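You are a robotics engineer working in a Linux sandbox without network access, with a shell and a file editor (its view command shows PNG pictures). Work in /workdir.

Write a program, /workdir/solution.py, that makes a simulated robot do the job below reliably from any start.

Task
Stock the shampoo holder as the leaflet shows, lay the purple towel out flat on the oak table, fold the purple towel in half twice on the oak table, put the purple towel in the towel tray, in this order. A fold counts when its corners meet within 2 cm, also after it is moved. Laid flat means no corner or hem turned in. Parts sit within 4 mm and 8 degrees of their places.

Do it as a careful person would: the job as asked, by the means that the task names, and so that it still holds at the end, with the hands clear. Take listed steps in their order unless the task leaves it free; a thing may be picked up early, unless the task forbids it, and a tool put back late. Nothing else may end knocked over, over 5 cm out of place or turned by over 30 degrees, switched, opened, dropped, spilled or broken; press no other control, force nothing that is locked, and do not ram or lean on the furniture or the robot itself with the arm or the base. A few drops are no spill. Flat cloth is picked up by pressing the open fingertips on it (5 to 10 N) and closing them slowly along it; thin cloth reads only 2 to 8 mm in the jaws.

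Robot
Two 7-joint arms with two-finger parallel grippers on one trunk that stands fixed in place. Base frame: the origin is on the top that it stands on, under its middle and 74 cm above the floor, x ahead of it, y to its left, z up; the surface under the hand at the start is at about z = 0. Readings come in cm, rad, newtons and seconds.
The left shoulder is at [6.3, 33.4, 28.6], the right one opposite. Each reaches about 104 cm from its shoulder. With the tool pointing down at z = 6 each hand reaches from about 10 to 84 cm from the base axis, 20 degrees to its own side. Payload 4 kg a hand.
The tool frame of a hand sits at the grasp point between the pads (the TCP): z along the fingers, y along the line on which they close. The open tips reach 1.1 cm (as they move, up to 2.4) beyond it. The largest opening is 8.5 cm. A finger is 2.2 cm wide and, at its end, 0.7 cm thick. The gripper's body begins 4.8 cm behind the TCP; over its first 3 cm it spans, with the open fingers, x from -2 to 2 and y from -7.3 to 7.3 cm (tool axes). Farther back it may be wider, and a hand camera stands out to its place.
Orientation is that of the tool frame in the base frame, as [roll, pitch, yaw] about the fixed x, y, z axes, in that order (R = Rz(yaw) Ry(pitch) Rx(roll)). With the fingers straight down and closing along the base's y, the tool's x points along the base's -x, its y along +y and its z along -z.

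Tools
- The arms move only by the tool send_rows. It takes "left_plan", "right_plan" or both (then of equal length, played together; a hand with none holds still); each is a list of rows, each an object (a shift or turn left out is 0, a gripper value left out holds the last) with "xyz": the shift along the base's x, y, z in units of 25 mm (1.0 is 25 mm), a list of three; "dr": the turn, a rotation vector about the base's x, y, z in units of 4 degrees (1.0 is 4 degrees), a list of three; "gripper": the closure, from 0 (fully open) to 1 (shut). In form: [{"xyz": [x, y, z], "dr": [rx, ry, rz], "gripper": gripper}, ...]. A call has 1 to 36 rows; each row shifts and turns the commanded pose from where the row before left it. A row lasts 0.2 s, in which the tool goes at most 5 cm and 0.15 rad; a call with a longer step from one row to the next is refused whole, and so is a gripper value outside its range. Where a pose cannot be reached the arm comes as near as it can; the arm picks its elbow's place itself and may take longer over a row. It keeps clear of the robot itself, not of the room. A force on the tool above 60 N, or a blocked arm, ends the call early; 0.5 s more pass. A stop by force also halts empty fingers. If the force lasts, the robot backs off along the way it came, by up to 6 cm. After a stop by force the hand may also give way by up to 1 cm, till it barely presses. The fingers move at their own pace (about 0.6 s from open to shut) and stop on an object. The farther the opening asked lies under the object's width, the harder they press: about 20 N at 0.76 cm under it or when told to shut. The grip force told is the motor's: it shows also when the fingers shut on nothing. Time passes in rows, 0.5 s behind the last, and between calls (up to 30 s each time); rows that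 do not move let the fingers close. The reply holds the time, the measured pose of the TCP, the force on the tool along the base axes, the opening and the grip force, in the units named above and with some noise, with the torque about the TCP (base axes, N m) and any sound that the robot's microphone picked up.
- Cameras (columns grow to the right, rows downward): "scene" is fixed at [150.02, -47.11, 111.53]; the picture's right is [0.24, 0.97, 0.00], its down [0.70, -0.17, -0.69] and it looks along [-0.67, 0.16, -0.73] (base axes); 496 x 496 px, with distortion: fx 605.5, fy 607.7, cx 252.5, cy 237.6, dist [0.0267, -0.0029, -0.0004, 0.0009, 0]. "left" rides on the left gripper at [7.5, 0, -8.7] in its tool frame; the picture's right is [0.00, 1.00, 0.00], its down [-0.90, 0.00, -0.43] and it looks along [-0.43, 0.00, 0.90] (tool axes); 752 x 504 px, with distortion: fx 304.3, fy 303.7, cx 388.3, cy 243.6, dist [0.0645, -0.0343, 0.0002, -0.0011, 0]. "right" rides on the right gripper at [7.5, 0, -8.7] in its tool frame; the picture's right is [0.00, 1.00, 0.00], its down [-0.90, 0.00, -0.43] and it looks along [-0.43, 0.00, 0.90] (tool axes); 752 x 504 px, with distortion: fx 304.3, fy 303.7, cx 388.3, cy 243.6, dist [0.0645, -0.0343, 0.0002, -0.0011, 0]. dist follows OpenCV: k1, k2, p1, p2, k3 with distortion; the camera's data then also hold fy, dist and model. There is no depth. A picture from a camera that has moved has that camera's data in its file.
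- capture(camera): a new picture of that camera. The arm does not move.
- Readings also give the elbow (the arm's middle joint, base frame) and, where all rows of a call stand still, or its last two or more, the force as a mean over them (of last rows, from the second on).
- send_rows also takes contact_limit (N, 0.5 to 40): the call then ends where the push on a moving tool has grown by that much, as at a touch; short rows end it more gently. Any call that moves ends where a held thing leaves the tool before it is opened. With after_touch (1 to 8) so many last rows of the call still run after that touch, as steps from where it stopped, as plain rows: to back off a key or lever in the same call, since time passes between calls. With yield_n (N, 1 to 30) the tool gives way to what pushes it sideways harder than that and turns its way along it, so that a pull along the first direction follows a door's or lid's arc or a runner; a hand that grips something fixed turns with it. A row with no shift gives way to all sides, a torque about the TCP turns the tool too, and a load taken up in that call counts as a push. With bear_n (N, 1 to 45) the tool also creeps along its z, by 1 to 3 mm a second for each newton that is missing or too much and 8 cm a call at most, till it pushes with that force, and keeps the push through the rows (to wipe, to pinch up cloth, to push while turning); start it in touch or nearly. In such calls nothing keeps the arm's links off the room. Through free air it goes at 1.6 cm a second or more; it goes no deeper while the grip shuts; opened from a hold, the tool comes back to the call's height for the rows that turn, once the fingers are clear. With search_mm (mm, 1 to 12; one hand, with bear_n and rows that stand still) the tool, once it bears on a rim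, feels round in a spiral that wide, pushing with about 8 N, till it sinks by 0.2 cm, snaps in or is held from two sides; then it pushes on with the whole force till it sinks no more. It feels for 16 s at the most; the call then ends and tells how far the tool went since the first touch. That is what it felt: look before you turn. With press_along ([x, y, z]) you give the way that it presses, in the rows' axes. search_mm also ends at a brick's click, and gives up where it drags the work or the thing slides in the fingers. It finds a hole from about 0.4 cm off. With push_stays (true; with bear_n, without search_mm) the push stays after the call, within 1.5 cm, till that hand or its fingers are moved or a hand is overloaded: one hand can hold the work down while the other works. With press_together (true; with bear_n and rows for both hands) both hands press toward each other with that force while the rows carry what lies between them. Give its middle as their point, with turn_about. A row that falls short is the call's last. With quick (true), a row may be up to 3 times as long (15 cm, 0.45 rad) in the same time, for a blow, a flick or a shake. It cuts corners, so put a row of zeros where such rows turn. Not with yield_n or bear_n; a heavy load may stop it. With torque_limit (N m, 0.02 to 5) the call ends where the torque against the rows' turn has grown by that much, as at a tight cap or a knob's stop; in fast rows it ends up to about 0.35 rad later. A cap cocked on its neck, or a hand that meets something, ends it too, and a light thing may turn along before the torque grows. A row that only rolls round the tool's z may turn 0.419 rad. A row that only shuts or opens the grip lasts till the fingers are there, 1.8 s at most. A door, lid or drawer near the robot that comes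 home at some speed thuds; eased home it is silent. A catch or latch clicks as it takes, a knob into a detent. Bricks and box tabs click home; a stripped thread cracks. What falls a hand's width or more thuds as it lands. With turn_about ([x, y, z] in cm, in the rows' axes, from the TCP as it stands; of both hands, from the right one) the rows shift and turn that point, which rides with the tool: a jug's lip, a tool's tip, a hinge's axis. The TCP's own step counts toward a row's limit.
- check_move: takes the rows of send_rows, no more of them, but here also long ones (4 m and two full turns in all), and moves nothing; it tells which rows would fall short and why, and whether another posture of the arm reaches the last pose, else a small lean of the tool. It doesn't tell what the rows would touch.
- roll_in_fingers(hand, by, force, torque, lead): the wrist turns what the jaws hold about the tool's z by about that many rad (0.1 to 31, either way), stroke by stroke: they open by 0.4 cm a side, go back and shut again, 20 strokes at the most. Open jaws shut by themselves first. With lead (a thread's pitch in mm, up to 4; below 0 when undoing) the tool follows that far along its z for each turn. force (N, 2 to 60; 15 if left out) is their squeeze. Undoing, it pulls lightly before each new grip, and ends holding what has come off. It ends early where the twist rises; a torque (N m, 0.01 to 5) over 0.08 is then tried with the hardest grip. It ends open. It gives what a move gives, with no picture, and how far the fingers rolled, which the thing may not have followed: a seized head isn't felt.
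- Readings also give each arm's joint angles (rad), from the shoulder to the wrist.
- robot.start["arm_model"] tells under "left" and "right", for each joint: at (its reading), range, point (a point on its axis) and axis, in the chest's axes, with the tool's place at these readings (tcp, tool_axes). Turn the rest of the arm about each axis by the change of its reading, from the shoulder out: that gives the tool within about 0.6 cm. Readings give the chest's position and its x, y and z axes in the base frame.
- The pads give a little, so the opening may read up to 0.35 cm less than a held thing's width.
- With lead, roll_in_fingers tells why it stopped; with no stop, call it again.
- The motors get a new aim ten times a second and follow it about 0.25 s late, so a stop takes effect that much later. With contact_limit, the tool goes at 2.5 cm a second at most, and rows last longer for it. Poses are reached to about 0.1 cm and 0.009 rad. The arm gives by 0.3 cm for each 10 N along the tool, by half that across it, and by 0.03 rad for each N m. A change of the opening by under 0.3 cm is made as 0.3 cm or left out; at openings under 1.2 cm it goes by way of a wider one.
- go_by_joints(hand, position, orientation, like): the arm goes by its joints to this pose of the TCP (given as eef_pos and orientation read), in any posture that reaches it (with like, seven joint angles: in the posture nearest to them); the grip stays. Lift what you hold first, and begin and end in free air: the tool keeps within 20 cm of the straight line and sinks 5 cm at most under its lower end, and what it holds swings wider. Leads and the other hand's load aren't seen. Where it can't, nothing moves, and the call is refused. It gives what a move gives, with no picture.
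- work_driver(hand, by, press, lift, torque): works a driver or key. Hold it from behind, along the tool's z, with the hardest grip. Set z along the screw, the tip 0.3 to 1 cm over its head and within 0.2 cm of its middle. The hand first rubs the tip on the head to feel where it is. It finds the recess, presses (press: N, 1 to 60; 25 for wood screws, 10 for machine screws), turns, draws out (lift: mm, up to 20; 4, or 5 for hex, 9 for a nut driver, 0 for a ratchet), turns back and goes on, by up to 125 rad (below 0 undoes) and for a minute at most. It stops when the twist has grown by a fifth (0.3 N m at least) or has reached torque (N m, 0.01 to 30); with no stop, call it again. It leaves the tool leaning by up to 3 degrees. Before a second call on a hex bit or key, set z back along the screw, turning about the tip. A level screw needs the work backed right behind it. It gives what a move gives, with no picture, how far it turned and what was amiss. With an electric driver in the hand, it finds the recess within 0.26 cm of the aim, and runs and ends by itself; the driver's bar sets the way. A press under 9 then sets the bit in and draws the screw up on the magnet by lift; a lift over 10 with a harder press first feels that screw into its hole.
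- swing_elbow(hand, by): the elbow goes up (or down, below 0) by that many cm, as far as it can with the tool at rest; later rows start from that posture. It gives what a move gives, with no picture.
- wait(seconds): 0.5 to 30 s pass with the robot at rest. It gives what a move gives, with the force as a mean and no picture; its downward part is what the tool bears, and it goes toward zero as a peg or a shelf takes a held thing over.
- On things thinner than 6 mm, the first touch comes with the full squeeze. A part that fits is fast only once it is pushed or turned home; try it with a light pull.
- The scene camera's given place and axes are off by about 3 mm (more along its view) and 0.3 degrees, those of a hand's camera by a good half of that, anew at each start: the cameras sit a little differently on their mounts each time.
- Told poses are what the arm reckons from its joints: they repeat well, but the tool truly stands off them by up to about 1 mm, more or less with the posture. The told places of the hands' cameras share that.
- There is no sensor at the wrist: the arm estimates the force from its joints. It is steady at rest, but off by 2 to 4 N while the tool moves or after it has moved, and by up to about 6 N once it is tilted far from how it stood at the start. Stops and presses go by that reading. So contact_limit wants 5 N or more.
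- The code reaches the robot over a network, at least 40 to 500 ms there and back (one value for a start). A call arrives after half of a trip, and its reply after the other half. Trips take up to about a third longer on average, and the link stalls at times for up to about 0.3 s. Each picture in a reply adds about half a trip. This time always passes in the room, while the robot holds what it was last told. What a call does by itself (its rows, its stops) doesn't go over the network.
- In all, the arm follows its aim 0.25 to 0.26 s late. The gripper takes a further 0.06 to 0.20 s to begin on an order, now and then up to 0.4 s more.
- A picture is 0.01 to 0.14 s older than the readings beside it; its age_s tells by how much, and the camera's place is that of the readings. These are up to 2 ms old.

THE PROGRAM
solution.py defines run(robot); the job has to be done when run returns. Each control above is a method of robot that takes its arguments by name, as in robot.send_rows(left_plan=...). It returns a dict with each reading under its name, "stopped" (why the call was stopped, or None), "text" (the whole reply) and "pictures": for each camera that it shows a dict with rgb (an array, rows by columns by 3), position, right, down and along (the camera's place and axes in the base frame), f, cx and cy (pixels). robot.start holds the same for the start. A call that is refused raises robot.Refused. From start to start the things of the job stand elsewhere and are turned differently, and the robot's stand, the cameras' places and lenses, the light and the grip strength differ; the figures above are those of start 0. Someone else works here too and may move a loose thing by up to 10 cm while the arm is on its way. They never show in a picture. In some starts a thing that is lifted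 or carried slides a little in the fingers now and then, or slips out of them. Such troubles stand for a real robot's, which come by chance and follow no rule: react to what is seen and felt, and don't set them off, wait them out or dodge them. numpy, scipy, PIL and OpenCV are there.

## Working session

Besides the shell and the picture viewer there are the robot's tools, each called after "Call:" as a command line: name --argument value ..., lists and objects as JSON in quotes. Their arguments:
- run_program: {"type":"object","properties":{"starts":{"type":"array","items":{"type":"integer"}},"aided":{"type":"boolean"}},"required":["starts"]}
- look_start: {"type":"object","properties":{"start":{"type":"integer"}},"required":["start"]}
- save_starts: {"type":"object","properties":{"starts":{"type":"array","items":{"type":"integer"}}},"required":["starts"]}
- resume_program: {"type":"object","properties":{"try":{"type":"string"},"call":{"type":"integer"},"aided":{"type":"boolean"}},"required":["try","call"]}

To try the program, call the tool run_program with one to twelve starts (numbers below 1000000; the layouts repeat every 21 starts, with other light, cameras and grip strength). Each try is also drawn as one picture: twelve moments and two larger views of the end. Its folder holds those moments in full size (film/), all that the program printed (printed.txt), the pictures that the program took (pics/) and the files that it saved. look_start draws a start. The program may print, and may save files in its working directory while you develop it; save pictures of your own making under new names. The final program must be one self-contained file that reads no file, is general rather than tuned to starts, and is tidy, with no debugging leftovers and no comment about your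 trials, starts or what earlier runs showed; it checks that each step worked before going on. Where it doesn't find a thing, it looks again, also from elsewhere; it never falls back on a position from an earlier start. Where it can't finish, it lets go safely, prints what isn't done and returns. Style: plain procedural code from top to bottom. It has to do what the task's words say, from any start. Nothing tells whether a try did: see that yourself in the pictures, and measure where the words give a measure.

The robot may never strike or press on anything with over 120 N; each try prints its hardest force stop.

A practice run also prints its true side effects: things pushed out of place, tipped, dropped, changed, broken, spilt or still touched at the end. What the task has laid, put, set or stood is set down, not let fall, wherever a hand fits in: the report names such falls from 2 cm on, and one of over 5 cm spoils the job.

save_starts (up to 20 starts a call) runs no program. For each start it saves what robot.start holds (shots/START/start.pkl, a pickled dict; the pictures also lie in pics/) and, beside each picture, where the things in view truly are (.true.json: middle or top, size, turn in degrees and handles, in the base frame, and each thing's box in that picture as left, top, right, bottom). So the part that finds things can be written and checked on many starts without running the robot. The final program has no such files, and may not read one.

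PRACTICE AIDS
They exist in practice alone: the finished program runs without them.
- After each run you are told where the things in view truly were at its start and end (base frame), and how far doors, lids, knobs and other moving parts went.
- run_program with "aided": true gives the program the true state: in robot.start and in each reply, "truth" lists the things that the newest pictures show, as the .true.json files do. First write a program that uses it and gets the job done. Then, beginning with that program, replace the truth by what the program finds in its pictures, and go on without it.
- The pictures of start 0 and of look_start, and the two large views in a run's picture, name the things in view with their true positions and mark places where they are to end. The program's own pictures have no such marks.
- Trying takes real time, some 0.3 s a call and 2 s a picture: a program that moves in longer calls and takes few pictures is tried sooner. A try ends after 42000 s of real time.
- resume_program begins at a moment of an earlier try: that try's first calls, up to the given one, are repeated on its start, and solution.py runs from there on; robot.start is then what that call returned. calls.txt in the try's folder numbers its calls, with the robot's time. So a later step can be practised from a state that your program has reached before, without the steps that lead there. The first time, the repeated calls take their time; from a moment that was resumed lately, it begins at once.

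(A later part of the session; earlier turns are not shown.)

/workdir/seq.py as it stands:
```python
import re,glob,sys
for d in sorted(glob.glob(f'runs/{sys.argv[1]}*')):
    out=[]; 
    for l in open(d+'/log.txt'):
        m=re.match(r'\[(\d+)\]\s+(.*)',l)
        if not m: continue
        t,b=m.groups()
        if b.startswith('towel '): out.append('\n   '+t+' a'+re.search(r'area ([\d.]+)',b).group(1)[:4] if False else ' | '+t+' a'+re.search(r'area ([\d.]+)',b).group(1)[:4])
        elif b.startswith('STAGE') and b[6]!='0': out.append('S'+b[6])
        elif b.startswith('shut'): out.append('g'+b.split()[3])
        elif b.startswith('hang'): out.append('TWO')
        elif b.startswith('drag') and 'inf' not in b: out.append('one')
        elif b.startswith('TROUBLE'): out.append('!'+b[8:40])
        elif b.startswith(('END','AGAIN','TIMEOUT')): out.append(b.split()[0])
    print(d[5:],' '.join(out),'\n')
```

Call:
run_program --starts '[212,214,216,217,218,221,222,223,226,227,229,230]' --aided true

```text
start 212: the program ran to its end; ended at 1624 s after 794 calls; force stops 0; side effects: none; picture: runs/065_start212/film.png
truly, at the start (base frame, cm): shampoo holder middle [57.8, -24.8, 1.5], turned -141.0 degrees; small shampoo bottle middle [62.6, -3.7, 5.8], turned 175.0 degrees; small rinse bottle middle [73.7, -34.7, 5.8], turned -20.0 degrees; scalp tonic bottle middle [49.6, 1.6, 5.8], turned -165.0 degrees; small mask tub middle [75.1, -11.6, 2.1], turned 146.0 degrees; scalp brush middle [75.5, -25.8, 2.4], turned 100.0 degrees; purple towel middle [59.7, 17.1, 2.2], its own corners [[63.6, 16.7, 0.3], [65.7, 8.3, 2.5], [63.6, 8.0, 3.9], [42.9, 22.4, 0.7]], 29% lying open; oak table top [49.8, 19.0, 0.0], turned 90.0 degrees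; towel tray top [68.0, 55.5, 0.5], turned 90.0 degrees; shampoo holder leaflet middle [33.6, -8.6, 13.3], turned 92.0 degrees
truly, at the end (base frame, cm): shampoo holder middle [57.9, -24.8, 1.5], turned -141.0 degrees; small shampoo bottle middle [64.9, -23.9, 6.6], turned 100.0 degrees; small rinse bottle middle [60.2, -27.6, 6.6], turned -19.0 degrees; scalp tonic bottle middle [55.5, -31.3, 6.6], turned -120.0 degrees; small mask tub middle [59.2, -20.0, 2.9], turned 71.0 degrees; scalp brush middle [53.0, -25.0, 3.2], turned 25.0 degrees; purple towel middle [68.2, 56.8, 1.7], its own corners [[79.4, 61.8, 0.7], [79.6, 60.3, 1.4], [79.5, 61.0, 2.0], [78.8, 62.4, 2.5]], 27% lying open; oak table top [49.8, 19.0, 0.0], turned 90.0 degrees; towel tray top [68.0, 55.5, 0.5], turned 90.0 degrees

start 214: the program ran to its end; ended at 1616 s after 775 calls; force stops 0; side effects: none; picture: runs/065_start214/film.png
truly, at the start (base frame, cm): shampoo holder middle [53.7, -43.1, 1.5], turned 114.0 degrees; small shampoo bottle middle [71.2, -50.9, 5.8], turned 157.0 degrees; small rinse bottle middle [64.2, -29.4, 5.8], turned 90.0 degrees; scalp tonic bottle middle [49.0, -19.5, 5.8], turned 161.0 degrees; small mask tub middle [74.5, -29.3, 2.1], turned 27.0 degrees; scalp brush middle [87.2, -35.2, 2.4], turned -8.0 degrees; purple towel middle [31.1, -8.4, 2.2], its own corners [[32.5, -5.5, 0.3], [42.4, -7.3, 1.8], [40.6, -9.4, 3.8], [17.7, -20.4, 0.8]], 28% lying open; oak table top [28.8, -22.1, 0.0], turned 135.0 degrees; towel tray top [15.9, 16.6, 0.5], turned 135.0 degrees; shampoo holder leaflet middle [34.4, -55.6, 13.3], turned 136.0 degrees; towel tray middle [15.9, 16.6, 1.1], turned 135.0 degrees
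truly, at the end (base frame, cm): shampoo holder middle [53.7, -43.1, 1.5], turned 114.0 degrees; small shampoo bottle middle [53.0, -50.1, 6.6], turned -114.0 degrees; small rinse bottle middle [50.5, -44.6, 6.6], turned -13.0 degrees; scalp tonic bottle middle [48.0, -39.2, 6.6], turned -155.0 degrees; small mask tub middle [58.0, -45.6, 2.9], turned 176.0 degrees; scalp brush middle [54.9, -38.5, 3.2], turned -158.0 degrees; purple towel middle [44.1, -5.7, 0.3], its own corners [[68.7, -12.7, 0.6], [48.9, -30.8, 0.3], [19.8, 1.9, 0.3], [39.5, 19.4, 0.3]], 100% lying open; oak table top [28.8, -22.1, 0.0], turned 135.0 degrees; towel tray top [15.9, 16.6, 0.5], turned 135.0 degrees; shampoo holder leaflet middle [34.4, -55.6, 13.3], turned 136.0 degrees

start 216: the program ran to its end; ended at 1562 s after 761 calls; force stops 0; side effects: none; picture: runs/065_start216/film.png
truly, at the start (base frame, cm): shampoo holder middle [56.6, -16.7, 1.5], turned -129.0 degrees; small shampoo bottle middle [83.9, -24.4, 5.8], turned 129.0 degrees; small rinse bottle middle [46.7, -34.1, 5.8], turned -74.0 degrees; scalp tonic bottle middle [76.5, -29.5, 5.8], turned -37.0 degrees; small mask tub middle [62.8, -33.1, 2.1], turned -77.0 degrees; scalp brush middle [74.3, -39.1, 2.4], turned -149.0 degrees; purple towel middle [66.2, 6.5, 2.1], its own corners [[69.6, 7.5, 0.3], [74.8, 0.0, 3.2], [72.4, -1.0, 4.5], [49.1, 8.1, 0.7]], 29% lying open; oak table top [49.8, 4.0, 0.0], turned 90.0 degrees; towel tray top [68.0, 40.5, 0.5], turned 90.0 degrees; shampoo holder leaflet middle [31.5, -19.6, 13.3], turned 90.0 degrees
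truly, at the end (base frame, cm): shampoo holder middle [56.6, -16.7, 1.5], turned -129.0 degrees; small shampoo bottle middle [63.2, -14.4, 6.6], turned 38.0 degrees; small rinse bottle middle [59.4, -19.0, 6.6], turned -90.0 degrees; scalp tonic bottle middle [55.6, -23.5, 6.6], turned -23.0 degrees; small mask tub middle [56.8, -11.9, 2.9], turned 178.0 degrees; scalp brush middle [51.8, -18.0, 3.2], turned 136.0 degrees; purple towel middle [37.1, 50.1, 1.3], its own corners [[44.6, 59.2, 0.8], [43.0, 61.0, 0.8], [43.9, 60.7, 1.2], [42.3, 60.4, 2.3]], 27% lying open; oak table top [49.8, 4.0, 0.0], turned 90.0 degrees; towel tray top [68.0, 40.5, 0.5], turned 90.0 degrees

start 217: the program ran to its end; ended at 1837 s after 853 calls; force stops 0; side effects: none; picture: runs/065_start217/film.png
truly, at the start (base frame, cm): shampoo holder middle [48.9, -38.9, 1.5], turned -13.0 degrees; small shampoo bottle middle [64.0, -28.7, 5.8], turned 175.0 degrees; small rinse bottle middle [55.0, -10.0, 5.8], turned -41.0 degrees; scalp tonic bottle middle [75.5, -28.3, 5.8], turned -164.0 degrees; small mask tub middle [60.0, -22.0, 2.1], turned -137.0 degrees; scalp brush middle [82.2, -33.8, 2.4], turned 76.0 degrees; purple towel middle [40.6, -11.9, 2.1], its own corners [[41.3, -8.4, 0.3], [50.4, -7.9, 2.7], [50.2, -10.0, 4.5], [31.6, -27.0, 0.7]], 29% lying open; oak table top [28.8, -22.1, 0.0], turned 135.0 degrees; towel tray top [15.9, 16.6, 0.5], turned 135.0 degrees; shampoo holder leaflet middle [34.7, -56.8, 13.3], turned 136.0 degrees
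truly, at the end (base frame, cm): shampoo holder middle [48.9, -38.9, 1.5], turned -13.0 degrees; small shampoo bottle middle [43.9, -34.0, 6.6], turned 130.0 degrees; small rinse bottle middle [49.8, -35.3, 6.6], turned 64.0 degrees; scalp tonic bottle middle [55.5, -36.6, 6.6], turned -29.0 degrees; small mask tub middle [44.5, -40.7, 2.9], turned -92.0 degrees; scalp brush middle [52.0, -42.5, 3.2], turned 107.0 degrees; purple towel middle [15.7, 17.5, 1.7], its own corners [[17.4, 29.2, 1.4], [17.1, 29.7, 0.9], [16.4, 29.4, 2.5], [18.2, 29.6, 1.9]], 26% lying open; oak table top [28.8, -22.1, 0.0], turned 135.0 degrees; towel tray top [15.9, 16.6, 0.5], turned 135.0 degrees; shampoo holder leaflet middle [34.7, -56.8, 13.3], turned 136.0 degrees

start 218: the program ran to its end; ended at 1603 s after 745 calls; force stops 0; side effects: none; picture: runs/065_start218/film.png
truly, at the start (base frame, cm): shampoo holder middle [49.6, -29.7, 1.5], turned -79.0 degrees; small shampoo bottle middle [80.9, -43.6, 5.8], turned 7.0 degrees; small rinse bottle middle [75.0, -50.2, 5.8], turned -126.0 degrees; scalp tonic bottle middle [66.7, -37.0, 5.8], turned 169.0 degrees; small mask tub middle [74.8, -21.6, 2.1], turned -6.0 degrees; scalp brush middle [65.1, -24.4, 2.4], turned 51.0 degrees; purple towel middle [61.4, 1.9, 2.1], its own corners [[64.5, 2.7, 0.3], [70.1, -3.9, 2.2], [68.1, -4.8, 5.0], [44.0, -0.8, 0.8]], 31% lying open; oak table top [49.8, 4.0, 0.0], turned 90.0 degrees; towel tray top [68.0, 40.5, 0.5], turned 90.0 degrees; shampoo holder leaflet middle [26.6, -28.5, 13.3], turned 90.0 degrees
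truly, at the end (base frame, cm): shampoo holder middle [49.6, -29.7, 1.5], turned -79.0 degrees; small shampoo bottle middle [52.0, -23.2, 6.6], turned -38.0 degrees; small rinse bottle middle [53.1, -29.1, 6.6], turned -36.0 degrees; scalp tonic bottle middle [54.3, -34.8, 6.6], turned -116.0 degrees; small mask tub middle [46.0, -26.5, 2.9], turned 69.0 degrees; scalp brush middle [47.6, -34.2, 3.2], turned 5.0 degrees; purple towel middle [67.3, 41.7, 1.6], its own corners [[78.2, 36.1, 1.8], [77.4, 35.9, 2.4], [77.9, 35.8, 0.7], [78.5, 36.4, 1.3]], 26% lying open; oak table top [49.8, 4.0, 0.0], turned 90.0 degrees; towel tray top [68.0, 40.5, 0.5], turned 90.0 degrees; shampoo holder leaflet middle [26.6, -28.5, 13.3], turned 90.0 degrees

start 221: the program ran to its end; ended at 1611 s after 820 calls; force stops 0; side effects: none; picture: runs/065_start221/film.png
truly, at the start (base frame, cm): shampoo holder middle [59.5, -30.3, 1.5], turned -149.0 degrees; small shampoo bottle middle [66.3, -5.4, 5.8], turned -154.0 degrees; small rinse bottle middle [53.6, -2.2, 5.8], turned 33.0 degrees; scalp tonic bottle middle [77.1, -24.8, 5.8], turned -65.0 degrees; small mask tub middle [76.9, -13.8, 2.1], turned -24.0 degrees; scalp brush middle [78.8, -37.5, 2.4], turned 57.0 degrees; purple towel middle [60.2, 8.9, 2.1], its own corners [[63.6, 9.1, 0.3], [66.8, 1.3, 3.3], [64.2, 0.2, 4.4], [43.1, 13.9, 0.8]], 30% lying open; oak table top [49.8, 9.0, 0.0], turned 90.0 degrees; towel tray top [68.0, 45.5, 0.5], turned 90.0 degrees; shampoo holder leaflet middle [26.8, -11.4, 13.3], turned 93.0 degrees
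truly, at the end (base frame, cm): shampoo holder middle [59.5, -30.3, 1.5], turned -149.0 degrees; small shampoo bottle middle [66.4, -30.1, 6.6], turned 176.0 degrees; small rinse bottle middle [61.4, -33.3, 6.6], turned 62.0 degrees; scalp tonic bottle middle [56.3, -36.4, 6.6], turned -4.0 degrees; small mask tub middle [61.4, -25.5, 2.9], turned -144.0 degrees; scalp brush middle [54.7, -29.6, 3.2], turned -63.0 degrees; purple towel middle [66.7, 46.1, 1.6], its own corners [[57.2, 39.1, 2.5], [56.4, 39.4, 2.0], [56.8, 39.7, 1.3], [57.5, 39.3, 0.7]], 26% lying open; oak table top [49.8, 9.0, 0.0], turned 90.0 degrees; towel tray top [68.0, 45.5, 0.5], turned 90.0 degrees

start 222: the program ran to its end; ended at 1620 s after 835 calls; force stops 0; side effects: none; picture: runs/065_start222/film.png
truly, at the start (base frame, cm): shampoo holder middle [49.7, -35.6, 1.5], turned -96.0 degrees; small shampoo bottle middle [50.4, -16.1, 5.8], turned -6.0 degrees; small rinse bottle middle [67.3, -37.8, 5.8], turned -93.0 degrees; scalp tonic bottle middle [86.1, -24.5, 5.8], turned 149.0 degrees; small mask tub middle [67.5, -27.4, 2.1], turned 160.0 degrees; scalp brush middle [62.9, -52.2, 2.4], turned -82.0 degrees; purple towel middle [61.7, -3.5, 2.1], its own corners [[64.2, -1.7, 0.3], [71.9, -8.1, 1.2], [70.1, -8.3, 4.8], [45.5, -8.7, 0.7]], 29% lying open; oak table top [49.7, -1.0, 0.0], turned 90.0 degrees; towel tray top [68.0, 35.5, 0.5], turned 90.0 degrees; towel tray middle [68.0, 35.5, 1.1], turned 90.0 degrees
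truly, at the end (base frame, cm): shampoo holder middle [49.7, -35.6, 1.5], turned -96.0 degrees; small shampoo bottle middle [54.0, -30.1, 6.6], turned -22.0 degrees; small rinse bottle middle [53.2, -36.0, 6.6], turned -48.0 degrees; scalp tonic bottle middle [52.6, -41.9, 6.6], turned -152.0 degrees; small mask tub middle [47.1, -31.6, 2.9], turned 70.0 degrees; scalp brush middle [46.4, -39.4, 3.2], turned 68.0 degrees; purple towel middle [33.7, 35.1, 1.5], its own corners [[32.5, 51.2, 0.3], [36.6, 33.4, 0.3], [30.0, 19.9, 0.3], [41.3, 23.7, 0.3]], 35% lying open; oak table top [49.7, -1.0, 0.0], turned 90.0 degrees; towel tray top [68.0, 35.5, 0.5], turned 90.0 degrees; shampoo holder leaflet middle [28.3, -25.3, 13.3], turned 96.0 degrees

start 223: the program ran to its end; ended at 1670 s after 877 calls; force stops 0; side effects: none; picture: runs/065_start223/film.png
truly, at the start (base frame, cm): shampoo holder middle [51.8, -18.1, 1.5], turned -31.0 degrees; small shampoo bottle middle [74.7, -21.3, 5.8], turned 55.0 degrees; small rinse bottle middle [65.0, -33.8, 5.8], turned 133.0 degrees; scalp tonic bottle middle [58.0, -1.1, 5.8], turned -32.0 degrees; small mask tub middle [67.5, -46.5, 2.1], turned -95.0 degrees; scalp brush middle [70.4, -10.6, 2.4], turned 153.0 degrees; purple towel middle [61.2, 14.9, 2.1], its own corners [[64.0, 16.3, 0.3], [70.8, 10.0, 1.8], [69.2, 9.5, 4.8], [44.6, 10.6, 0.7]], 30% lying open; oak table top [49.8, 9.0, 0.0], turned 90.0 degrees; towel tray top [68.0, 45.5, 0.5], turned 90.0 degrees; shampoo holder leaflet middle [26.7, -9.9, 13.3], turned 97.0 degrees
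truly, at the end (base frame, cm): shampoo holder middle [51.5, -18.4, 1.5], turned -31.0 degrees; small shampoo bottle middle [48.2, -12.1, 6.6], turned -60.0 degrees; small rinse bottle middle [53.4, -15.3, 6.6], turned -105.0 degrees; scalp tonic bottle middle [58.5, -18.5, 6.6], turned 118.0 degrees; small mask tub middle [46.6, -18.9, 2.9], turned -20.0 degrees; scalp brush middle [53.4, -23.2, 3.2], turned -129.0 degrees; purple towel middle [68.0, 46.7, 1.7], its own corners [[78.1, 41.3, 2.6], [78.2, 40.1, 1.7], [78.6, 41.4, 1.3], [78.2, 40.2, 0.7]], 25% lying open; oak table top [49.8, 9.0, 0.0], turned 90.0 degrees; towel tray top [68.0, 45.5, 0.5], turned 90.0 degrees

start 226: the program ran to its end; ended at 1873 s after 961 calls; force stops 0; side effects: none; picture: runs/065_start226/film.png
truly, at the start (base frame, cm): shampoo holder middle [46.1, -33.5, 1.5], turned -36.0 degrees; small shampoo bottle middle [79.8, -48.6, 5.8], turned 54.0 degrees; small rinse bottle middle [63.6, -35.4, 5.8], turned 128.0 degrees; scalp tonic bottle middle [59.6, -20.9, 5.8], turned 178.0 degrees; small mask tub middle [73.2, -22.8, 2.1], turned -41.0 degrees; scalp brush middle [79.0, -38.9, 2.4], turned -123.0 degrees; purple towel middle [37.6, -15.7, 2.2], its own corners [[38.6, -12.7, 0.3], [48.3, -13.3, 1.7], [47.3, -15.5, 4.7], [25.8, -28.4, 0.8]], 28% lying open; oak table top [28.8, -22.1, 0.0], turned 135.0 degrees; towel tray top [15.9, 16.6, 0.5], turned 135.0 degrees; shampoo holder leaflet middle [34.2, -59.5, 13.3], turned 129.0 degrees
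truly, at the end (base frame, cm): shampoo holder middle [46.1, -33.5, 1.5], turned -36.0 degrees; small shampoo bottle middle [43.4, -27.0, 6.6], turned 100.0 degrees; small rinse bottle middle [48.1, -30.6, 6.6], turned -127.0 degrees; scalp tonic bottle middle [52.9, -34.1, 6.6], turned -91.0 degrees; small mask tub middle [41.0, -33.7, 2.9], turned -79.0 degrees; scalp brush middle [47.5, -38.0, 3.2], turned -33.0 degrees; purple towel middle [15.9, 18.1, 1.6], its own corners [[27.3, 21.5, 0.7], [27.7, 22.4, 1.2], [27.5, 22.2, 1.8], [27.5, 21.5, 2.3]], 26% lying open; oak table top [28.8, -22.1, 0.0], turned 135.0 degrees; towel tray top [15.9, 16.6, 0.5], turned 135.0 degrees; shampoo holder leaflet middle [34.2, -59.5, 13.3], turned 129.0 degrees

start 227: the program ran to its end; ended at 1823 s after 992 calls; force stops 0; side effects: none; picture: runs/065_start227/film.png
truly, at the start (base frame, cm): shampoo holder middle [59.2, -43.9, 1.5], turned 17.0 degrees; small shampoo bottle middle [84.6, -35.4, 5.8], turned -161.0 degrees; small rinse bottle middle [70.8, -20.9, 5.8], turned -116.0 degrees; scalp tonic bottle middle [81.2, -25.8, 5.8], turned -43.0 degrees; small mask tub middle [53.8, -19.9, 2.1], turned -89.0 degrees; scalp brush middle [75.8, -49.0, 2.4], turned -22.0 degrees; purple towel middle [39.3, -10.7, 2.1], its own corners [[40.5, -8.2, 0.3], [50.1, -10.2, 2.3], [48.8, -10.6, 5.2], [28.0, -23.7, 0.8]], 30% lying open; oak table top [28.8, -22.1, 0.0], turned 135.0 degrees; towel tray top [15.9, 16.6, 0.5], turned 135.0 degrees; shampoo holder leaflet middle [34.3, -57.8, 13.3], turned 130.0 degrees
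truly, at the end (base frame, cm): shampoo holder middle [58.8, -44.0, 1.5], turned 17.0 degrees; small shampoo bottle middle [52.1, -42.4, 6.6], turned -116.0 degrees; small rinse bottle middle [57.8, -40.6, 6.6], turned 39.0 degrees; scalp tonic bottle middle [63.6, -38.8, 6.6], turned 166.0 degrees; small mask tub middle [56.1, -48.0, 2.9], turned -44.0 degrees; scalp brush middle [63.5, -45.8, 3.2], turned 38.0 degrees; purple towel middle [15.8, 17.9, 1.6], its own corners [[27.9, 21.0, 1.3], [27.2, 20.0, 0.7], [27.6, 20.2, 2.4], [27.9, 20.5, 1.8]], 26% lying open; oak table top [28.8, -22.1, 0.0], turned 135.0 degrees; towel tray top [15.9, 16.6, 0.5], turned 135.0 degrees; shampoo holder leaflet middle [34.3, -57.8, 13.3], turned 130.0 degrees

start 229: the program ran to its end; ended at 1650 s after 795 calls; force stops 0; side effects: none; picture: runs/065_start229/film.png
truly, at the start (base frame, cm): shampoo holder middle [60.0, -21.4, 1.5], turned 177.0 degrees; small shampoo bottle middle [76.0, -16.2, 5.8], turned -100.0 degrees; small rinse bottle middle [74.4, -27.2, 5.8], turned 44.0 degrees; scalp tonic bottle middle [67.9, 0.2, 5.8], turned 43.0 degrees; small mask tub middle [69.7, -39.3, 2.1], turned 120.0 degrees; scalp brush middle [85.6, -22.8, 2.4], turned -139.0 degrees; purple towel middle [63.3, 19.8, 2.1], its own corners [[66.5, 21.6, 0.3], [73.1, 15.6, 2.9], [71.1, 14.3, 4.4], [46.1, 16.3, 0.8]], 29% lying open; oak table top [54.8, 14.0, 0.0], turned 90.0 degrees; towel tray top [73.0, 50.5, 0.5], turned 90.0 degrees; shampoo holder leaflet middle [37.0, -15.0, 13.3], turned 87.0 degrees
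truly, at the end (base frame, cm): shampoo holder middle [59.7, -21.8, 1.5], turned 178.0 degrees; small shampoo bottle middle [65.6, -25.6, 6.6], turned -113.0 degrees; small rinse bottle middle [59.7, -25.4, 6.6], turned 60.0 degrees; scalp tonic bottle middle [53.6, -25.3, 6.6], turned 13.0 degrees; small mask tub middle [63.7, -19.1, 2.9], turned 0.0 degrees; scalp brush middle [55.9, -18.9, 3.2], turned 84.0 degrees; purple towel middle [39.3, 42.0, 1.3], its own corners [[46.1, 59.1, 2.7], [27.6, 62.0, 0.3], [33.1, 38.6, 0.3], [43.6, 16.9, 1.2]], 43% lying open; oak table top [54.8, 14.0, 0.0], turned 90.0 degrees; towel tray top [73.0, 50.5, 0.5], turned 90.0 degrees

start 230: the program ran to its end; ended at 613 s after 246 calls; force stops 0; side effects: none; picture: runs/065_start230/film.png
truly, at the start (base frame, cm): shampoo holder middle [58.6, -42.7, 1.5], turned 135.0 degrees; small shampoo bottle middle [80.1, -30.1, 5.8], turned -129.0 degrees; small rinse bottle middle [43.5, -26.6, 5.8], turned -66.0 degrees; scalp tonic bottle middle [73.2, -46.7, 5.8], turned -53.0 degrees; small mask tub middle [70.5, -33.2, 2.1], turned 116.0 degrees; scalp brush middle [57.6, -14.4, 2.4], turned 43.0 degrees; purple towel middle [38.8, -11.8, 2.0], its own corners [[40.4, -9.1, 0.3], [49.1, -11.0, 2.8], [48.2, -11.7, 4.3], [25.8, -23.5, 0.8]], 30% lying open; oak table top [28.8, -22.1, 0.0], turned 135.0 degrees; towel tray top [15.9, 16.6, 0.5], turned 135.0 degrees; shampoo holder leaflet middle [37.4, -58.8, 13.3], turned 118.0 degrees; towel tray middle [15.9, 16.6, 1.1], turned 135.0 degrees
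truly, at the end (base frame, cm): shampoo holder middle [58.6, -42.7, 1.5], turned 135.0 degrees; small shampoo bottle middle [15.4, -8.4, 1.9], turned -85.0 degrees; small rinse bottle middle [43.5, -26.6, 5.8], turned -66.0 degrees; scalp tonic bottle middle [73.2, -46.7, 5.8], turned -53.0 degrees; small mask tub middle [70.5, -33.2, 2.1], turned 116.0 degrees; scalp brush middle [57.6, -14.4, 2.4], turned 43.0 degrees; purple towel middle [38.8, -11.8, 2.0], its own corners [[40.4, -9.1, 0.3], [49.1, -11.0, 2.8], [48.2, -11.7, 4.3], [25.8, -23.5, 0.8]], 30% lying open; oak table top [28.8, -22.1, 0.0], turned 135.0 degrees; towel tray top [15.9, 16.6, 0.5], turned 135.0 degrees; shampoo holder leaflet middle [37.4, -58.8, 13.3], turned 118.0 degrees
Stopped, since a part would not go into its seat. Not done: stocking the shampoo holder; laying out the purple towel, folding it twice and putting it in the tray; checking that the holder is still stocked
```

```bash
cd /workdir; cat runs/065_start230/log.txt | cut -c1-220 | head -150
```

```text
[19]    shot 1 right call 6
[22]    shot 2 right call 8
[25]    shot 3 right call 10
[27]    shot 4 right call 12
[30]    shot 5 right call 14
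[34]    shot 6 left call 17
[37]    shot 7 left call 19
[40]    shot 8 left call 21
[43]    shot 9 left call 23
[46]    shot 10 left call 25
[48]    shot 11 scene call 27
[48] tray score 0.82
[48] scores [0.85, 0.92]
[48] spot shampoo bottle [80.0, -30.0] 0.69
[48] spot rinse bottle [44.5, -25.0] 0.78
[48] spot tonic bottle [73.0, -46.0] 0.71
[48] spot mask tub [71.0, -32.5] 0.93
[48] spot scalp brush [58.0, -14.0] 0.88
[48] plan shampoo bottle right 9.0 [60.4, -49.3, 0.8] [0.3, -0.0, -0.96] [-0.26, -0.15, -0.96]
[56]    shot 12 right call 29
[56] holder [58.64, -42.68, 2.35] 0.7 [58.6, -42.7, 1.5] 135.0
[60]    shot 13 right call 31
[63]    shot 14 right call 33
[66]    shot 15 right call 35
[72]    elbow [4.9, 14.8, 7.3] [1.9, 4.2, 0.5] 2.3
[72]    shot 16 right call 38
[72] calib right [58.61, -42.83, 0.19, 0.24, -0.33] 0.031
[72] label [3.62, 1.98]
[74]    shot 17 right call 40
[74] holder [58.61, -42.82, 2.35] 0.78 [58.6, -42.7, 1.5] 135.0
[77]    shot 18 right call 42
[77] nadir [80.12, -30.21, 0.0] 0.97 [[80.1, -30.1, 5.8], ('tilt', 0), ('foot_top_z', [0.0, 11.5])]
[77] plan shampoo bottle right 12.1 [60.2, -49.5, 0.8] [0.3, -0.0, -0.96] [-0.26, -0.15, -0.96]
[79]    shot 19 right call 44
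[79] pre [-0.02, 0.02, 0.0] 0.82 [[80.1, -30.1, 5.8], ('tilt', 0), ('foot_top_z', [0.0, 11.5])]
[85] grip 3.67 ([-0.25, 0.04, 2.13], [[80.1, -30.2, 5.8], ('tilt', 0), ('foot_top_z', [0.0, 11.5])])
[85]    shot 20 right call 48
[92]    elbow [-0.7, -9.8, 2.9] [-0.1, -4.4, 0.5] 1.7
[95]    > 52 stopped in row 10 (right hand): the held thing left the tool; the commanded pose is now the measured one
[95] TROUBLE the right hand did not arrive [[70.9, -51.9, 1.9], ('tilt', 90), ('foot_top_z', [-0.7, 4.6])]
[104]    shot 21 right call 58
[106]    shot 22 right call 60
[108]    shot 23 right call 62
[111]    shot 24 right call 64
[113]    shot 25 right call 66
[113] search shampoo bottle 1.3 [70.2, -52.2, 2.6] [65.37, -51.18, 2.08] [0.98, -0.21, -0.02] centre [70.8, -52.4, 2.0] [[70.8, -52.3, 1.9], ('tilt', 90), ('foot_top_z', [-0.8, 4.6])]
[113] no plan shampoo bottle
[122]    shot 26 right call 68
[122] holder [58.6, -42.82, 2.35] 0.76 [58.6, -42.7, 1.5] 135.0
[122] no plan shampoo bottle
[122] shift right [18.3, -8.0, 3.0] [0.29, -0.06, -0.96] [-0.29, -0.02, -0.96]
[125]    shot 27 right call 70
[125] pre [-0.01, -0.05, 0.0] 0.92 [[70.8, -52.3, 1.9], ('tilt', 90), ('foot_top_z', [-0.8, 4.6])]
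[132] grip 3.63 ([2.6, 0.02, 1.97], [[70.9, -52.5, 1.9], ('tilt', 90), ('foot_top_z', [-0.8, 4.6])])
[132]    shot 28 right call 74
[143]    elbow [-5.2, 12.6, 2.9] [-1.5, 4.4, 0.3] 2.0
[149]    > 80 stopped in row 17 (right hand): the force on the tool changed by as much as was asked; the commanded pose now lies on the row's line, as far along as the tool got
[164]    elbow [11.4, 9.6, 2.6] [4.2, 2.8, 0.3] 1.7
[168]    elbow [-9.6, -2.9, 1.3] [-5.6, -1.9, 0.5] 1.5
[168]    shot 29 left call 90
[169]    shot 30 left call 92
[172]    shot 31 left call 94
[178]    elbow [-18.2, -3.8, 7.4] [-5.5, -2.0, 0.7] 2.4
[180]    shot 32 left call 98
[182]    shot 33 left call 100
[182] search shampoo bottle 1.32 [16.3, -8.3, 2.6] [21.09, -7.82, 1.85] [-1.0, -0.09, -0.01] centre [15.5, -8.3, 1.8] [[15.4, -8.4, 1.9], ('tilt', 90), ('foot_top_z', [-0.8, 4.6])]
[182] plan shampoo bottle left 1.5 [18.0, -8.0, 0.0] [0.03, 0.0, -1.0] [-0.96, -0.26, -0.07]
[190]    shot 34 left call 102
[190] holder [58.65, -42.5, 2.35] 0.81 [58.6, -42.7, 1.5] 135.0
[190] TROUBLE no viewpoint is within reach None
[200]    elbow [6.9, -16.4, 4.1] [3.2, -4.6, 0.4] 1.8
[200] plan shampoo bottle left 2.8 [18.0, -8.0, 0.0] [0.03, 0.0, -1.0] [-0.96, -0.26, -0.07]
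[208]    shot 35 left call 108
[208] holder [58.66, -42.45, 2.35] 0.82 [58.6, -42.7, 1.5] 135.0
[208] TROUBLE no viewpoint is within reach None
[215] plan shampoo bottle left 3.6 [18.0, -8.0, 0.0] [0.03, 0.0, -1.0] [-0.96, -0.26, -0.07]
[222]    shot 36 left call 113
[222] holder [58.63, -42.54, 2.35] 0.82 [58.6, -42.7, 1.5] 135.0
[222] TROUBLE no viewpoint is within reach None
[230] plan shampoo bottle left 4.3 [18.0, -8.0, 0.0] [0.17, 0.02, -0.98] [-0.69, -0.69, -0.22]
[237]    shot 37 left call 118
[237] holder [58.68, -42.47, 2.35] 0.82 [58.6, -42.7, 1.5] 135.0
[237] TROUBLE no viewpoint is within reach None
[246]    elbow [4.8, -7.6, 1.0] [3.4, -4.9, 0.5] 1.1
[246] plan shampoo bottle left 1.8 [18.0, -8.0, 0.0] [0.17, 0.02, -0.98] [-0.98, 0.0, -0.22]
[252]    shot 38 left call 124
[252] holder [58.65, -42.45, 2.35] 0.82 [58.6, -42.7, 1.5] 135.0
[252] TROUBLE no viewpoint is within reach None
[260] plan shampoo bottle left 4.3 [18.0, -8.0, 0.0] [0.03, 0.0, -1.0] [-0.96, -0.26, -0.07]
[268]    shot 39 left call 129
[268] holder [58.65, -42.48, 2.35] 0.82 [58.6, -42.7, 1.5] 135.0
[268] TROUBLE no viewpoint is within reach None
[275] plan shampoo bottle left 5.3 [18.0, -8.0, 0.0] [0.17, 0.02, -0.98] [-0.69, -0.69, -0.22]
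[282]    shot 40 left call 134
[282] holder [58.65, -42.45, 2.35] 0.82 [58.6, -42.7, 1.5] 135.0
[282] TROUBLE no viewpoint is within reach None
[290] plan shampoo bottle left 5.0 [18.0, -8.0, 0.0] [0.88, 0.08, -0.47] [0.11, 0.42, -0.9]
[298]    shot 41 left call 139
[298] holder [58.67, -42.46, 2.35] 0.83 [58.6, -42.7, 1.5] 135.0
[298] TROUBLE no viewpoint is within reach None
[306] plan shampoo bottle left 5.9 [18.0, -8.0, 0.0] [0.88, 0.08, -0.47] [0.11, 0.42, -0.9]
[313]    shot 42 left call 144
[313] holder [58.67, -42.46, 2.35] 0.82 [58.6, -42.7, 1.5] 135.0
[313] TROUBLE no viewpoint is within reach None
[320] plan shampoo bottle left 4.1 [18.0, -8.0, 0.0] [0.88, 0.08, -0.47] [0.11, 0.42, -0.9]
[327]    shot 43 left call 149
[327] holder [58.67, -42.47, 2.35] 0.82 [58.6, -42.7, 1.5] 135.0
[327] TROUBLE no viewpoint is within reach None
[334] plan shampoo bottle left 5.7 [18.0, -8.0, 0.0] [0.03, 0.0, -1.0] [-0.96, -0.26, -0.07]
[341]    shot 44 left call 154
[341] holder [58.66, -42.43, 2.35] 0.82 [58.6, -42.7, 1.5] 135.0
[341] TROUBLE no viewpoint is within reach None
[348] plan shampoo bottle left 7.2 [18.0, -8.0, 0.0] [0.03, 0.0, -1.0] [-0.96, -0.26, -0.07]
[356]    shot 45 left call 159
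[356] holder [58.65, -42.47, 2.35] 0.83 [58.6, -42.7, 1.5] 135.0
[356] TROUBLE no viewpoint is within reach None
[364] plan shampoo bottle left 7.3 [18.0, -8.0, 0.0] [0.88, 0.08, -0.47] [0.11, 0.42, -0.9]
[370]    shot 46 left call 164
[370] holder [58.65, -42.45, 2.35] 0.82 [58.6, -42.7, 1.5] 135.0
[370] TROUBLE no viewpoint is within reach None
[378] plan shampoo bottle left 4.2 [18.0, -8.0, 0.0] [0.03, 0.0, -1.0] [-0.96, -0.26, -0.07]
[385]    shot 47 left call 169
[385] holder [58.63, -42.42, 2.35] 0.82 [58.6, -42.7, 1.5] 135.0
[385] TROUBLE no viewpoint is within reach None
[393] plan shampoo bottle left 4.4 [18.0, -8.0, 0.0] [0.88, 0.08, -0.47] [0.11, 0.42, -0.9]
[399]    shot 48 left call 174
[399] holder [58.62, -42.44, 2.35] 0.83 [58.6, -42.7, 1.5] 135.0
[399] TROUBLE no viewpoint is within reach None
[406] plan shampoo bottle left 4.4 [18.0, -8.0, 0.0] [0.03, 0.0, -1.0] [-0.96, -0.26, -0.07]
[414]    shot 49 left call 179
[414] holder [58.66, -42.49, 2.35] 0.82 [58.6, -42.7, 1.5] 135.0
[414] TROUBLE no viewpoint is within reach None
[422] plan shampoo bottle left 6.5 [18.0, -8.0, 0.0] [0.88, 0.08, -0.47] [0.11, 0.42, -0.9]
[430]    shot 50 left call 184
[430] holder [58.66, -42.47, 2.35] 0.82 [58.6, -42.7, 1.5] 135.0
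[430] TROUBLE no viewpoint is within reach None
[437] plan shampoo bottle left 8.8 [18.0, -8.0, 0.0] [0.88, 0.08, -0.47] [0.11, 0.42, -0.9]
[443]    shot 51 left call 189
[443] holder [58.66, -42.45, 2.35] 0.82 [58.6, -42.7, 1.5] 135.0
[443] TROUBLE no viewpoint is within reach None
[452] plan shampoo bottle left 7.3 [18.0, -8.0, 0.0] [0.03, 0.0, -1.0] [-0.96, -0.26, -0.07]
[459]    shot 52 left call 194
[459] holder [58.66, -42.48, 2.35] 0.83 [58.6, -42.7, 1.5] 135.0
[459] TROUBLE no viewpoint is within reach None
[467] plan shampoo bottle left 3.5 [18.0, -8.0, 0.0] [0.17, 0.02, -0.98] [-0.98, 0.0, -0.22]
[475]    shot 53 left call 199
[475] holder [58.67, -42.45, 2.35] 0.82 [58.6, -42.7, 1.5] 135.0
[475] TROUBLE no viewpoint is within reach None
[482] plan shampoo bottle left 6.8 [18.0, -8.0, 0.0] [0.03, 0.0, -1.0] [-0.96, -0.26, -0.07]
[490]    shot 54 left call 204
```

```bash
cd /workdir; wc -l src/*.py; cat exp/r6.py; python3 seq.py 065 | cut -c1-400 | head -80
```

```text
   388 src/a_core.py
   405 src/b_see.py
   436 src/c_stock.py
   420 src/d_towel.py
   187 src/d_view.py
   307 src/e_fold.py
    17 src/e_main.py
    69 src/z_dev.py
  2229 total

LIMIT = 1600
class Timeout(BaseException): pass
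_obs = observe_towel
def observe_towel(*a):
    if state['reading']['clock'] > LIMIT and (not a or a[0] < 0.5) and not state.get('going') or state['reading']['clock'] > LIMIT + 200: raise Timeout()
    state['going'] = False
    return _obs(*a)
_f1 = fold_once
def fold_once(outline):
    _f1(outline); state['going'] = True
_unfold = unfold
def unfold(outline):
    if state['reading']['clock'] > LIMIT - 150: raise Timeout()
    _unfold(outline)
_run1 = run
def run(robot):
    try:
        _run1(robot)
        for _ in range(4):
            log('AGAIN')
            with suppress(Trouble): unfold(observe_towel(1.9))
            put_towel_away(); log('END', tt())
    except Timeout: log('TIMEOUT')
    except Exception: log(traceback.format_exc())
    draw_back()
065_start212 !the right hand did not arrive [[  | 320 a0.29 one g0.4  | 360 a0.55 g0.65 g0.55 TWO  | 419 a0.64 g0.4 g0.35 TWO  | 481 a0.98 S1 g0.33 g0.45  | 532 a0.49 S2 g0.75  | 558 a0.25 S3 g1.8  | 625 a0.22 S4 g0.95  | 653 a0.25 S4 g0.0 !the towel is not in the fingers  | 697 a0.27 one g0.75  | 733 a0.28 one g0.45  | 765 a0.39 one g0.28  | 800 a0.52 g0.65 g0.45 TWO  | 856 a0.53 g0.33 g0.45 TWO 

065_start214 !the rinse bottle slipped [[64.2, !the rinse bottle slipped [[64.0,  | 347 a0.29 one g0.43  | 385 a0.46 g0.43 g0.49 TWO  | 442 a0.40 g0.49 g0.4 TWO  | 504 a0.62 g0.43 g0.49 TWO  | 557 a0.43 one g0.49  | 609 a0.52 g0.43 g0.49 TWO  | 674 a1.00 S1 g0.43 g0.43  | 724 a0.50 S2 g1.01  | 768 a0.25 S3 g0.65  | 857 a0.39 one g0.72  | 902 a0.53 g0.43 g0.43 TWO  | 957 a1.01 g0.29 g0.49 TWO  | 10

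065_start216  | 262 a0.29 one g0.45  | 298 a0.55 g0.28 g0.49 TWO  | 364 a0.98 S1 g0.45 g0.45  | 418 a0.50 S2 g1.36  | 443 a0.25 S3 g0.66  | 504 a0.26 one g1.33  | 542 a0.23 one g1.29  | 575 a0.24 one g0.77  | 610 a0.27 one g1.15  | 643 a0.28 one g1.05  | 681 a0.30 one g0.32  | 712 a0.37 one g1.36  | 750 a0.44 g0.59 g0.59 TWO  | 802 a0.42 g0.32 g0.53 TWO  | 865 a0.67 g0.38 g0.63 TWO  | 926 a1.01 S1

065_start217  | 254 a0.30 one g0.6  | 302 a0.53 g0.45 g0.4 TWO  | 359 a0.63 g0.28 g0.6 TWO  | 422 a0.99 S1 g0.45 g0.65  | 491 a0.49 S2 g0.8  | 535 a0.26 S3 g0.25  | 641 a0.44 g0.72 !the towel is not where it was  | 677 a0.44 !the towel is not where it was  | 693 a0.43 g0.47 g0.88 TWO  | 745 a0.75 g0.6 g0.4 TWO  | 806 a1.01 S1 g0.33 g0.33  | 848 a0.5 S2 g0.75  | 892 a0.25 S3 g1.6  | 981 a0.23 S4 g0

065_start218  | 283 a0.31 one g0.4  | 334 a0.54 g0.4 g0.44 TWO  | 403 a0.85 g0.4 g0.56 TWO  | 464 a1.00 S1 g0.32 g0.56  | 529 a0.49 S2 g0.76  | 560 a0.25 S3 g0.84  | 629 a0.37 one g0.44  | 666 a0.47 g0.52 g0.28 TWO  | 726 a0.58 g0.4 g0.6 TWO  | 790 a0.46 one g0.24  | 827 a0.44 g0.36 g0.52 TWO  | 885 a0.99 S1 g0.52 g0.52  | 970 a0.52 S2 g0.8  | 996 a0.26 S3 g0.64  | 1070 a0.38 one g0.72  | 1110 a0.

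065_start221  | 303 a0.31 one g0.41  | 336 a0.48 g0.51 g0.49 TWO  | 386 a0.68 g0.59 g0.49 TWO  | 438 a1.01 S1 g0.32 g0.41  | 489 a0.49 S2 g0.92  | 514 a0.25 S3 g1.57  | 608 a0.23 S4 g1.0  | 630 a0.25 S4  | 680 a0.25 END AGAIN  | 728 a0.25 g0.73  | 761 a0.34 one g0.68  | 794 a0.50 g1.11 g0.81 TWO  | 842 a0.54 g0.41 g0.51 TWO  | 891 a1.01 S1 g0.27 g0.27  | 958 a0.52 S2 g0.97  | 990 a0.26 S3 g0.65  |

065_start222  | 240 a0.29 one g0.4  | 285 a0.51 g0.53 g0.59 TWO  | 334 a0.70 g0.4 g0.47 TWO  | 386 a1.00 S1 g0.4 g0.43  | 433 a0.49 S2 g0.71  | 457 a0.25 S3 g1.55  | 520 a0.22 S4 g0.87  | 544 a0.24 S4  | 591 a0.25 g0.96  | 650 a0.23 one g0.65  | 678 a0.31 one g0.4  | 706 a0.38 one g0.47  | 737 a0.37 one g0.68  | 766 a0.44 g0.43 g0.43 TWO  | 818 a0.59 g0.25 g0.53 TWO  | 870 a0.59 g0.4 g0.47 TWO  | 

065_start223 !the mask tub is not in the finge  | 319 a0.30 one g0.48  | 353 a0.48 g0.53 g0.83 TWO  | 406 a0.60 g0.65 g0.41 TWO  | 465 a0.92 g1.33 g1.51 TWO  | 531 a0.98 S1 g0.36 g0.32  | 575 a0.50 S2 g1.04  | 599 a0.25 S3 g0.41  | 659 a0.42 g0.65 g0.77 TWO  | 717 a0.38 one g0.71  | 750 a0.43 g0.68 g0.41 TWO  | 807 a0.79 g0.44 g0.44 TWO  | 861 a1.01 S1 g0.36 g0.41  | 919 a0.49 S2 g1.45  | 944 a0.2

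065_start226 !the right hand did not arrive [[  | 328 a0.29 one g0.43  | 378 a0.38 one g0.47  | 430 a0.49 g0.43 g0.31 TWO  | 476 a0.64 g0.47 g0.43 TWO  | 528 a0.65 g0.43 g0.31 TWO  | 579 a0.64 one g0.43  | 627 a0.39 one g0.68  | 674 a0.41 g0.84 g0.68 TWO  | 720 a0.48 g0.53 g0.53 TWO  | 766 a0.59 g0.4 g0.43 TWO  | 813 a0.92 g0.43 g0.59 TWO  | 866 a0.99 S1 g0.4 g0.47  | 924 a0.50 S2 g1.12  | 964 a0.

065_start227  | 299 a0.30 one g0.38  | 329 a0.52 g0.51 g0.64 TWO  | 385 a0.84 g0.32 g0.45 TWO  | 432 a1.01 S1 g0.45 g0.32  | 478 a0.5 S2 g0.8  | 507 a0.25 S3 g0.58  | 574 a0.41 g0.8 g0.48 TWO  | 623 a0.59 g0.32 g0.35 TWO  | 672 a0.67 g0.45 g0.48 TWO  | 722 a0.89 g0.45 g0.45 TWO  | 771 a1.02 S1 g0.48 g0.29  | 835 a0.50 S2 g0.8  | 866 a0.25 S3 g1.82  | 943 a0.23 S4 g1.09  | 973 a0.25 S4  | 1032 a0.2

065_start229 !the holder was not seen well Non !the holder was not seen well Non !the holder was not seen well Non !the holder was not seen well Non !the holder was not seen well Non !the right hand did not arrive [[  | 568 a0.29 one g0.36  | 602 a0.49 g0.28 g0.0 !the towel is not in the fingers  | 654 a0.49 g0.28 g0.36 TWO  | 714 a0.65 g0.48 g0.45 TWO  | 771 a0.41 g0.67 g0.53 TWO  | 838 a0.74 one

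065_start230 !the right hand did not arrive [[ !no viewpoint is within reach Non !no viewpoint is within reach Non !no viewpoint is within reach Non !no viewpoint is within reach Non !no viewpoint is within reach Non !no viewpoint is within reach Non !no viewpoint is within reach Non !no viewpoint is within reach Non !no viewpoint is within reach Non !no viewpoint is within reach Non !no viewpoint
```

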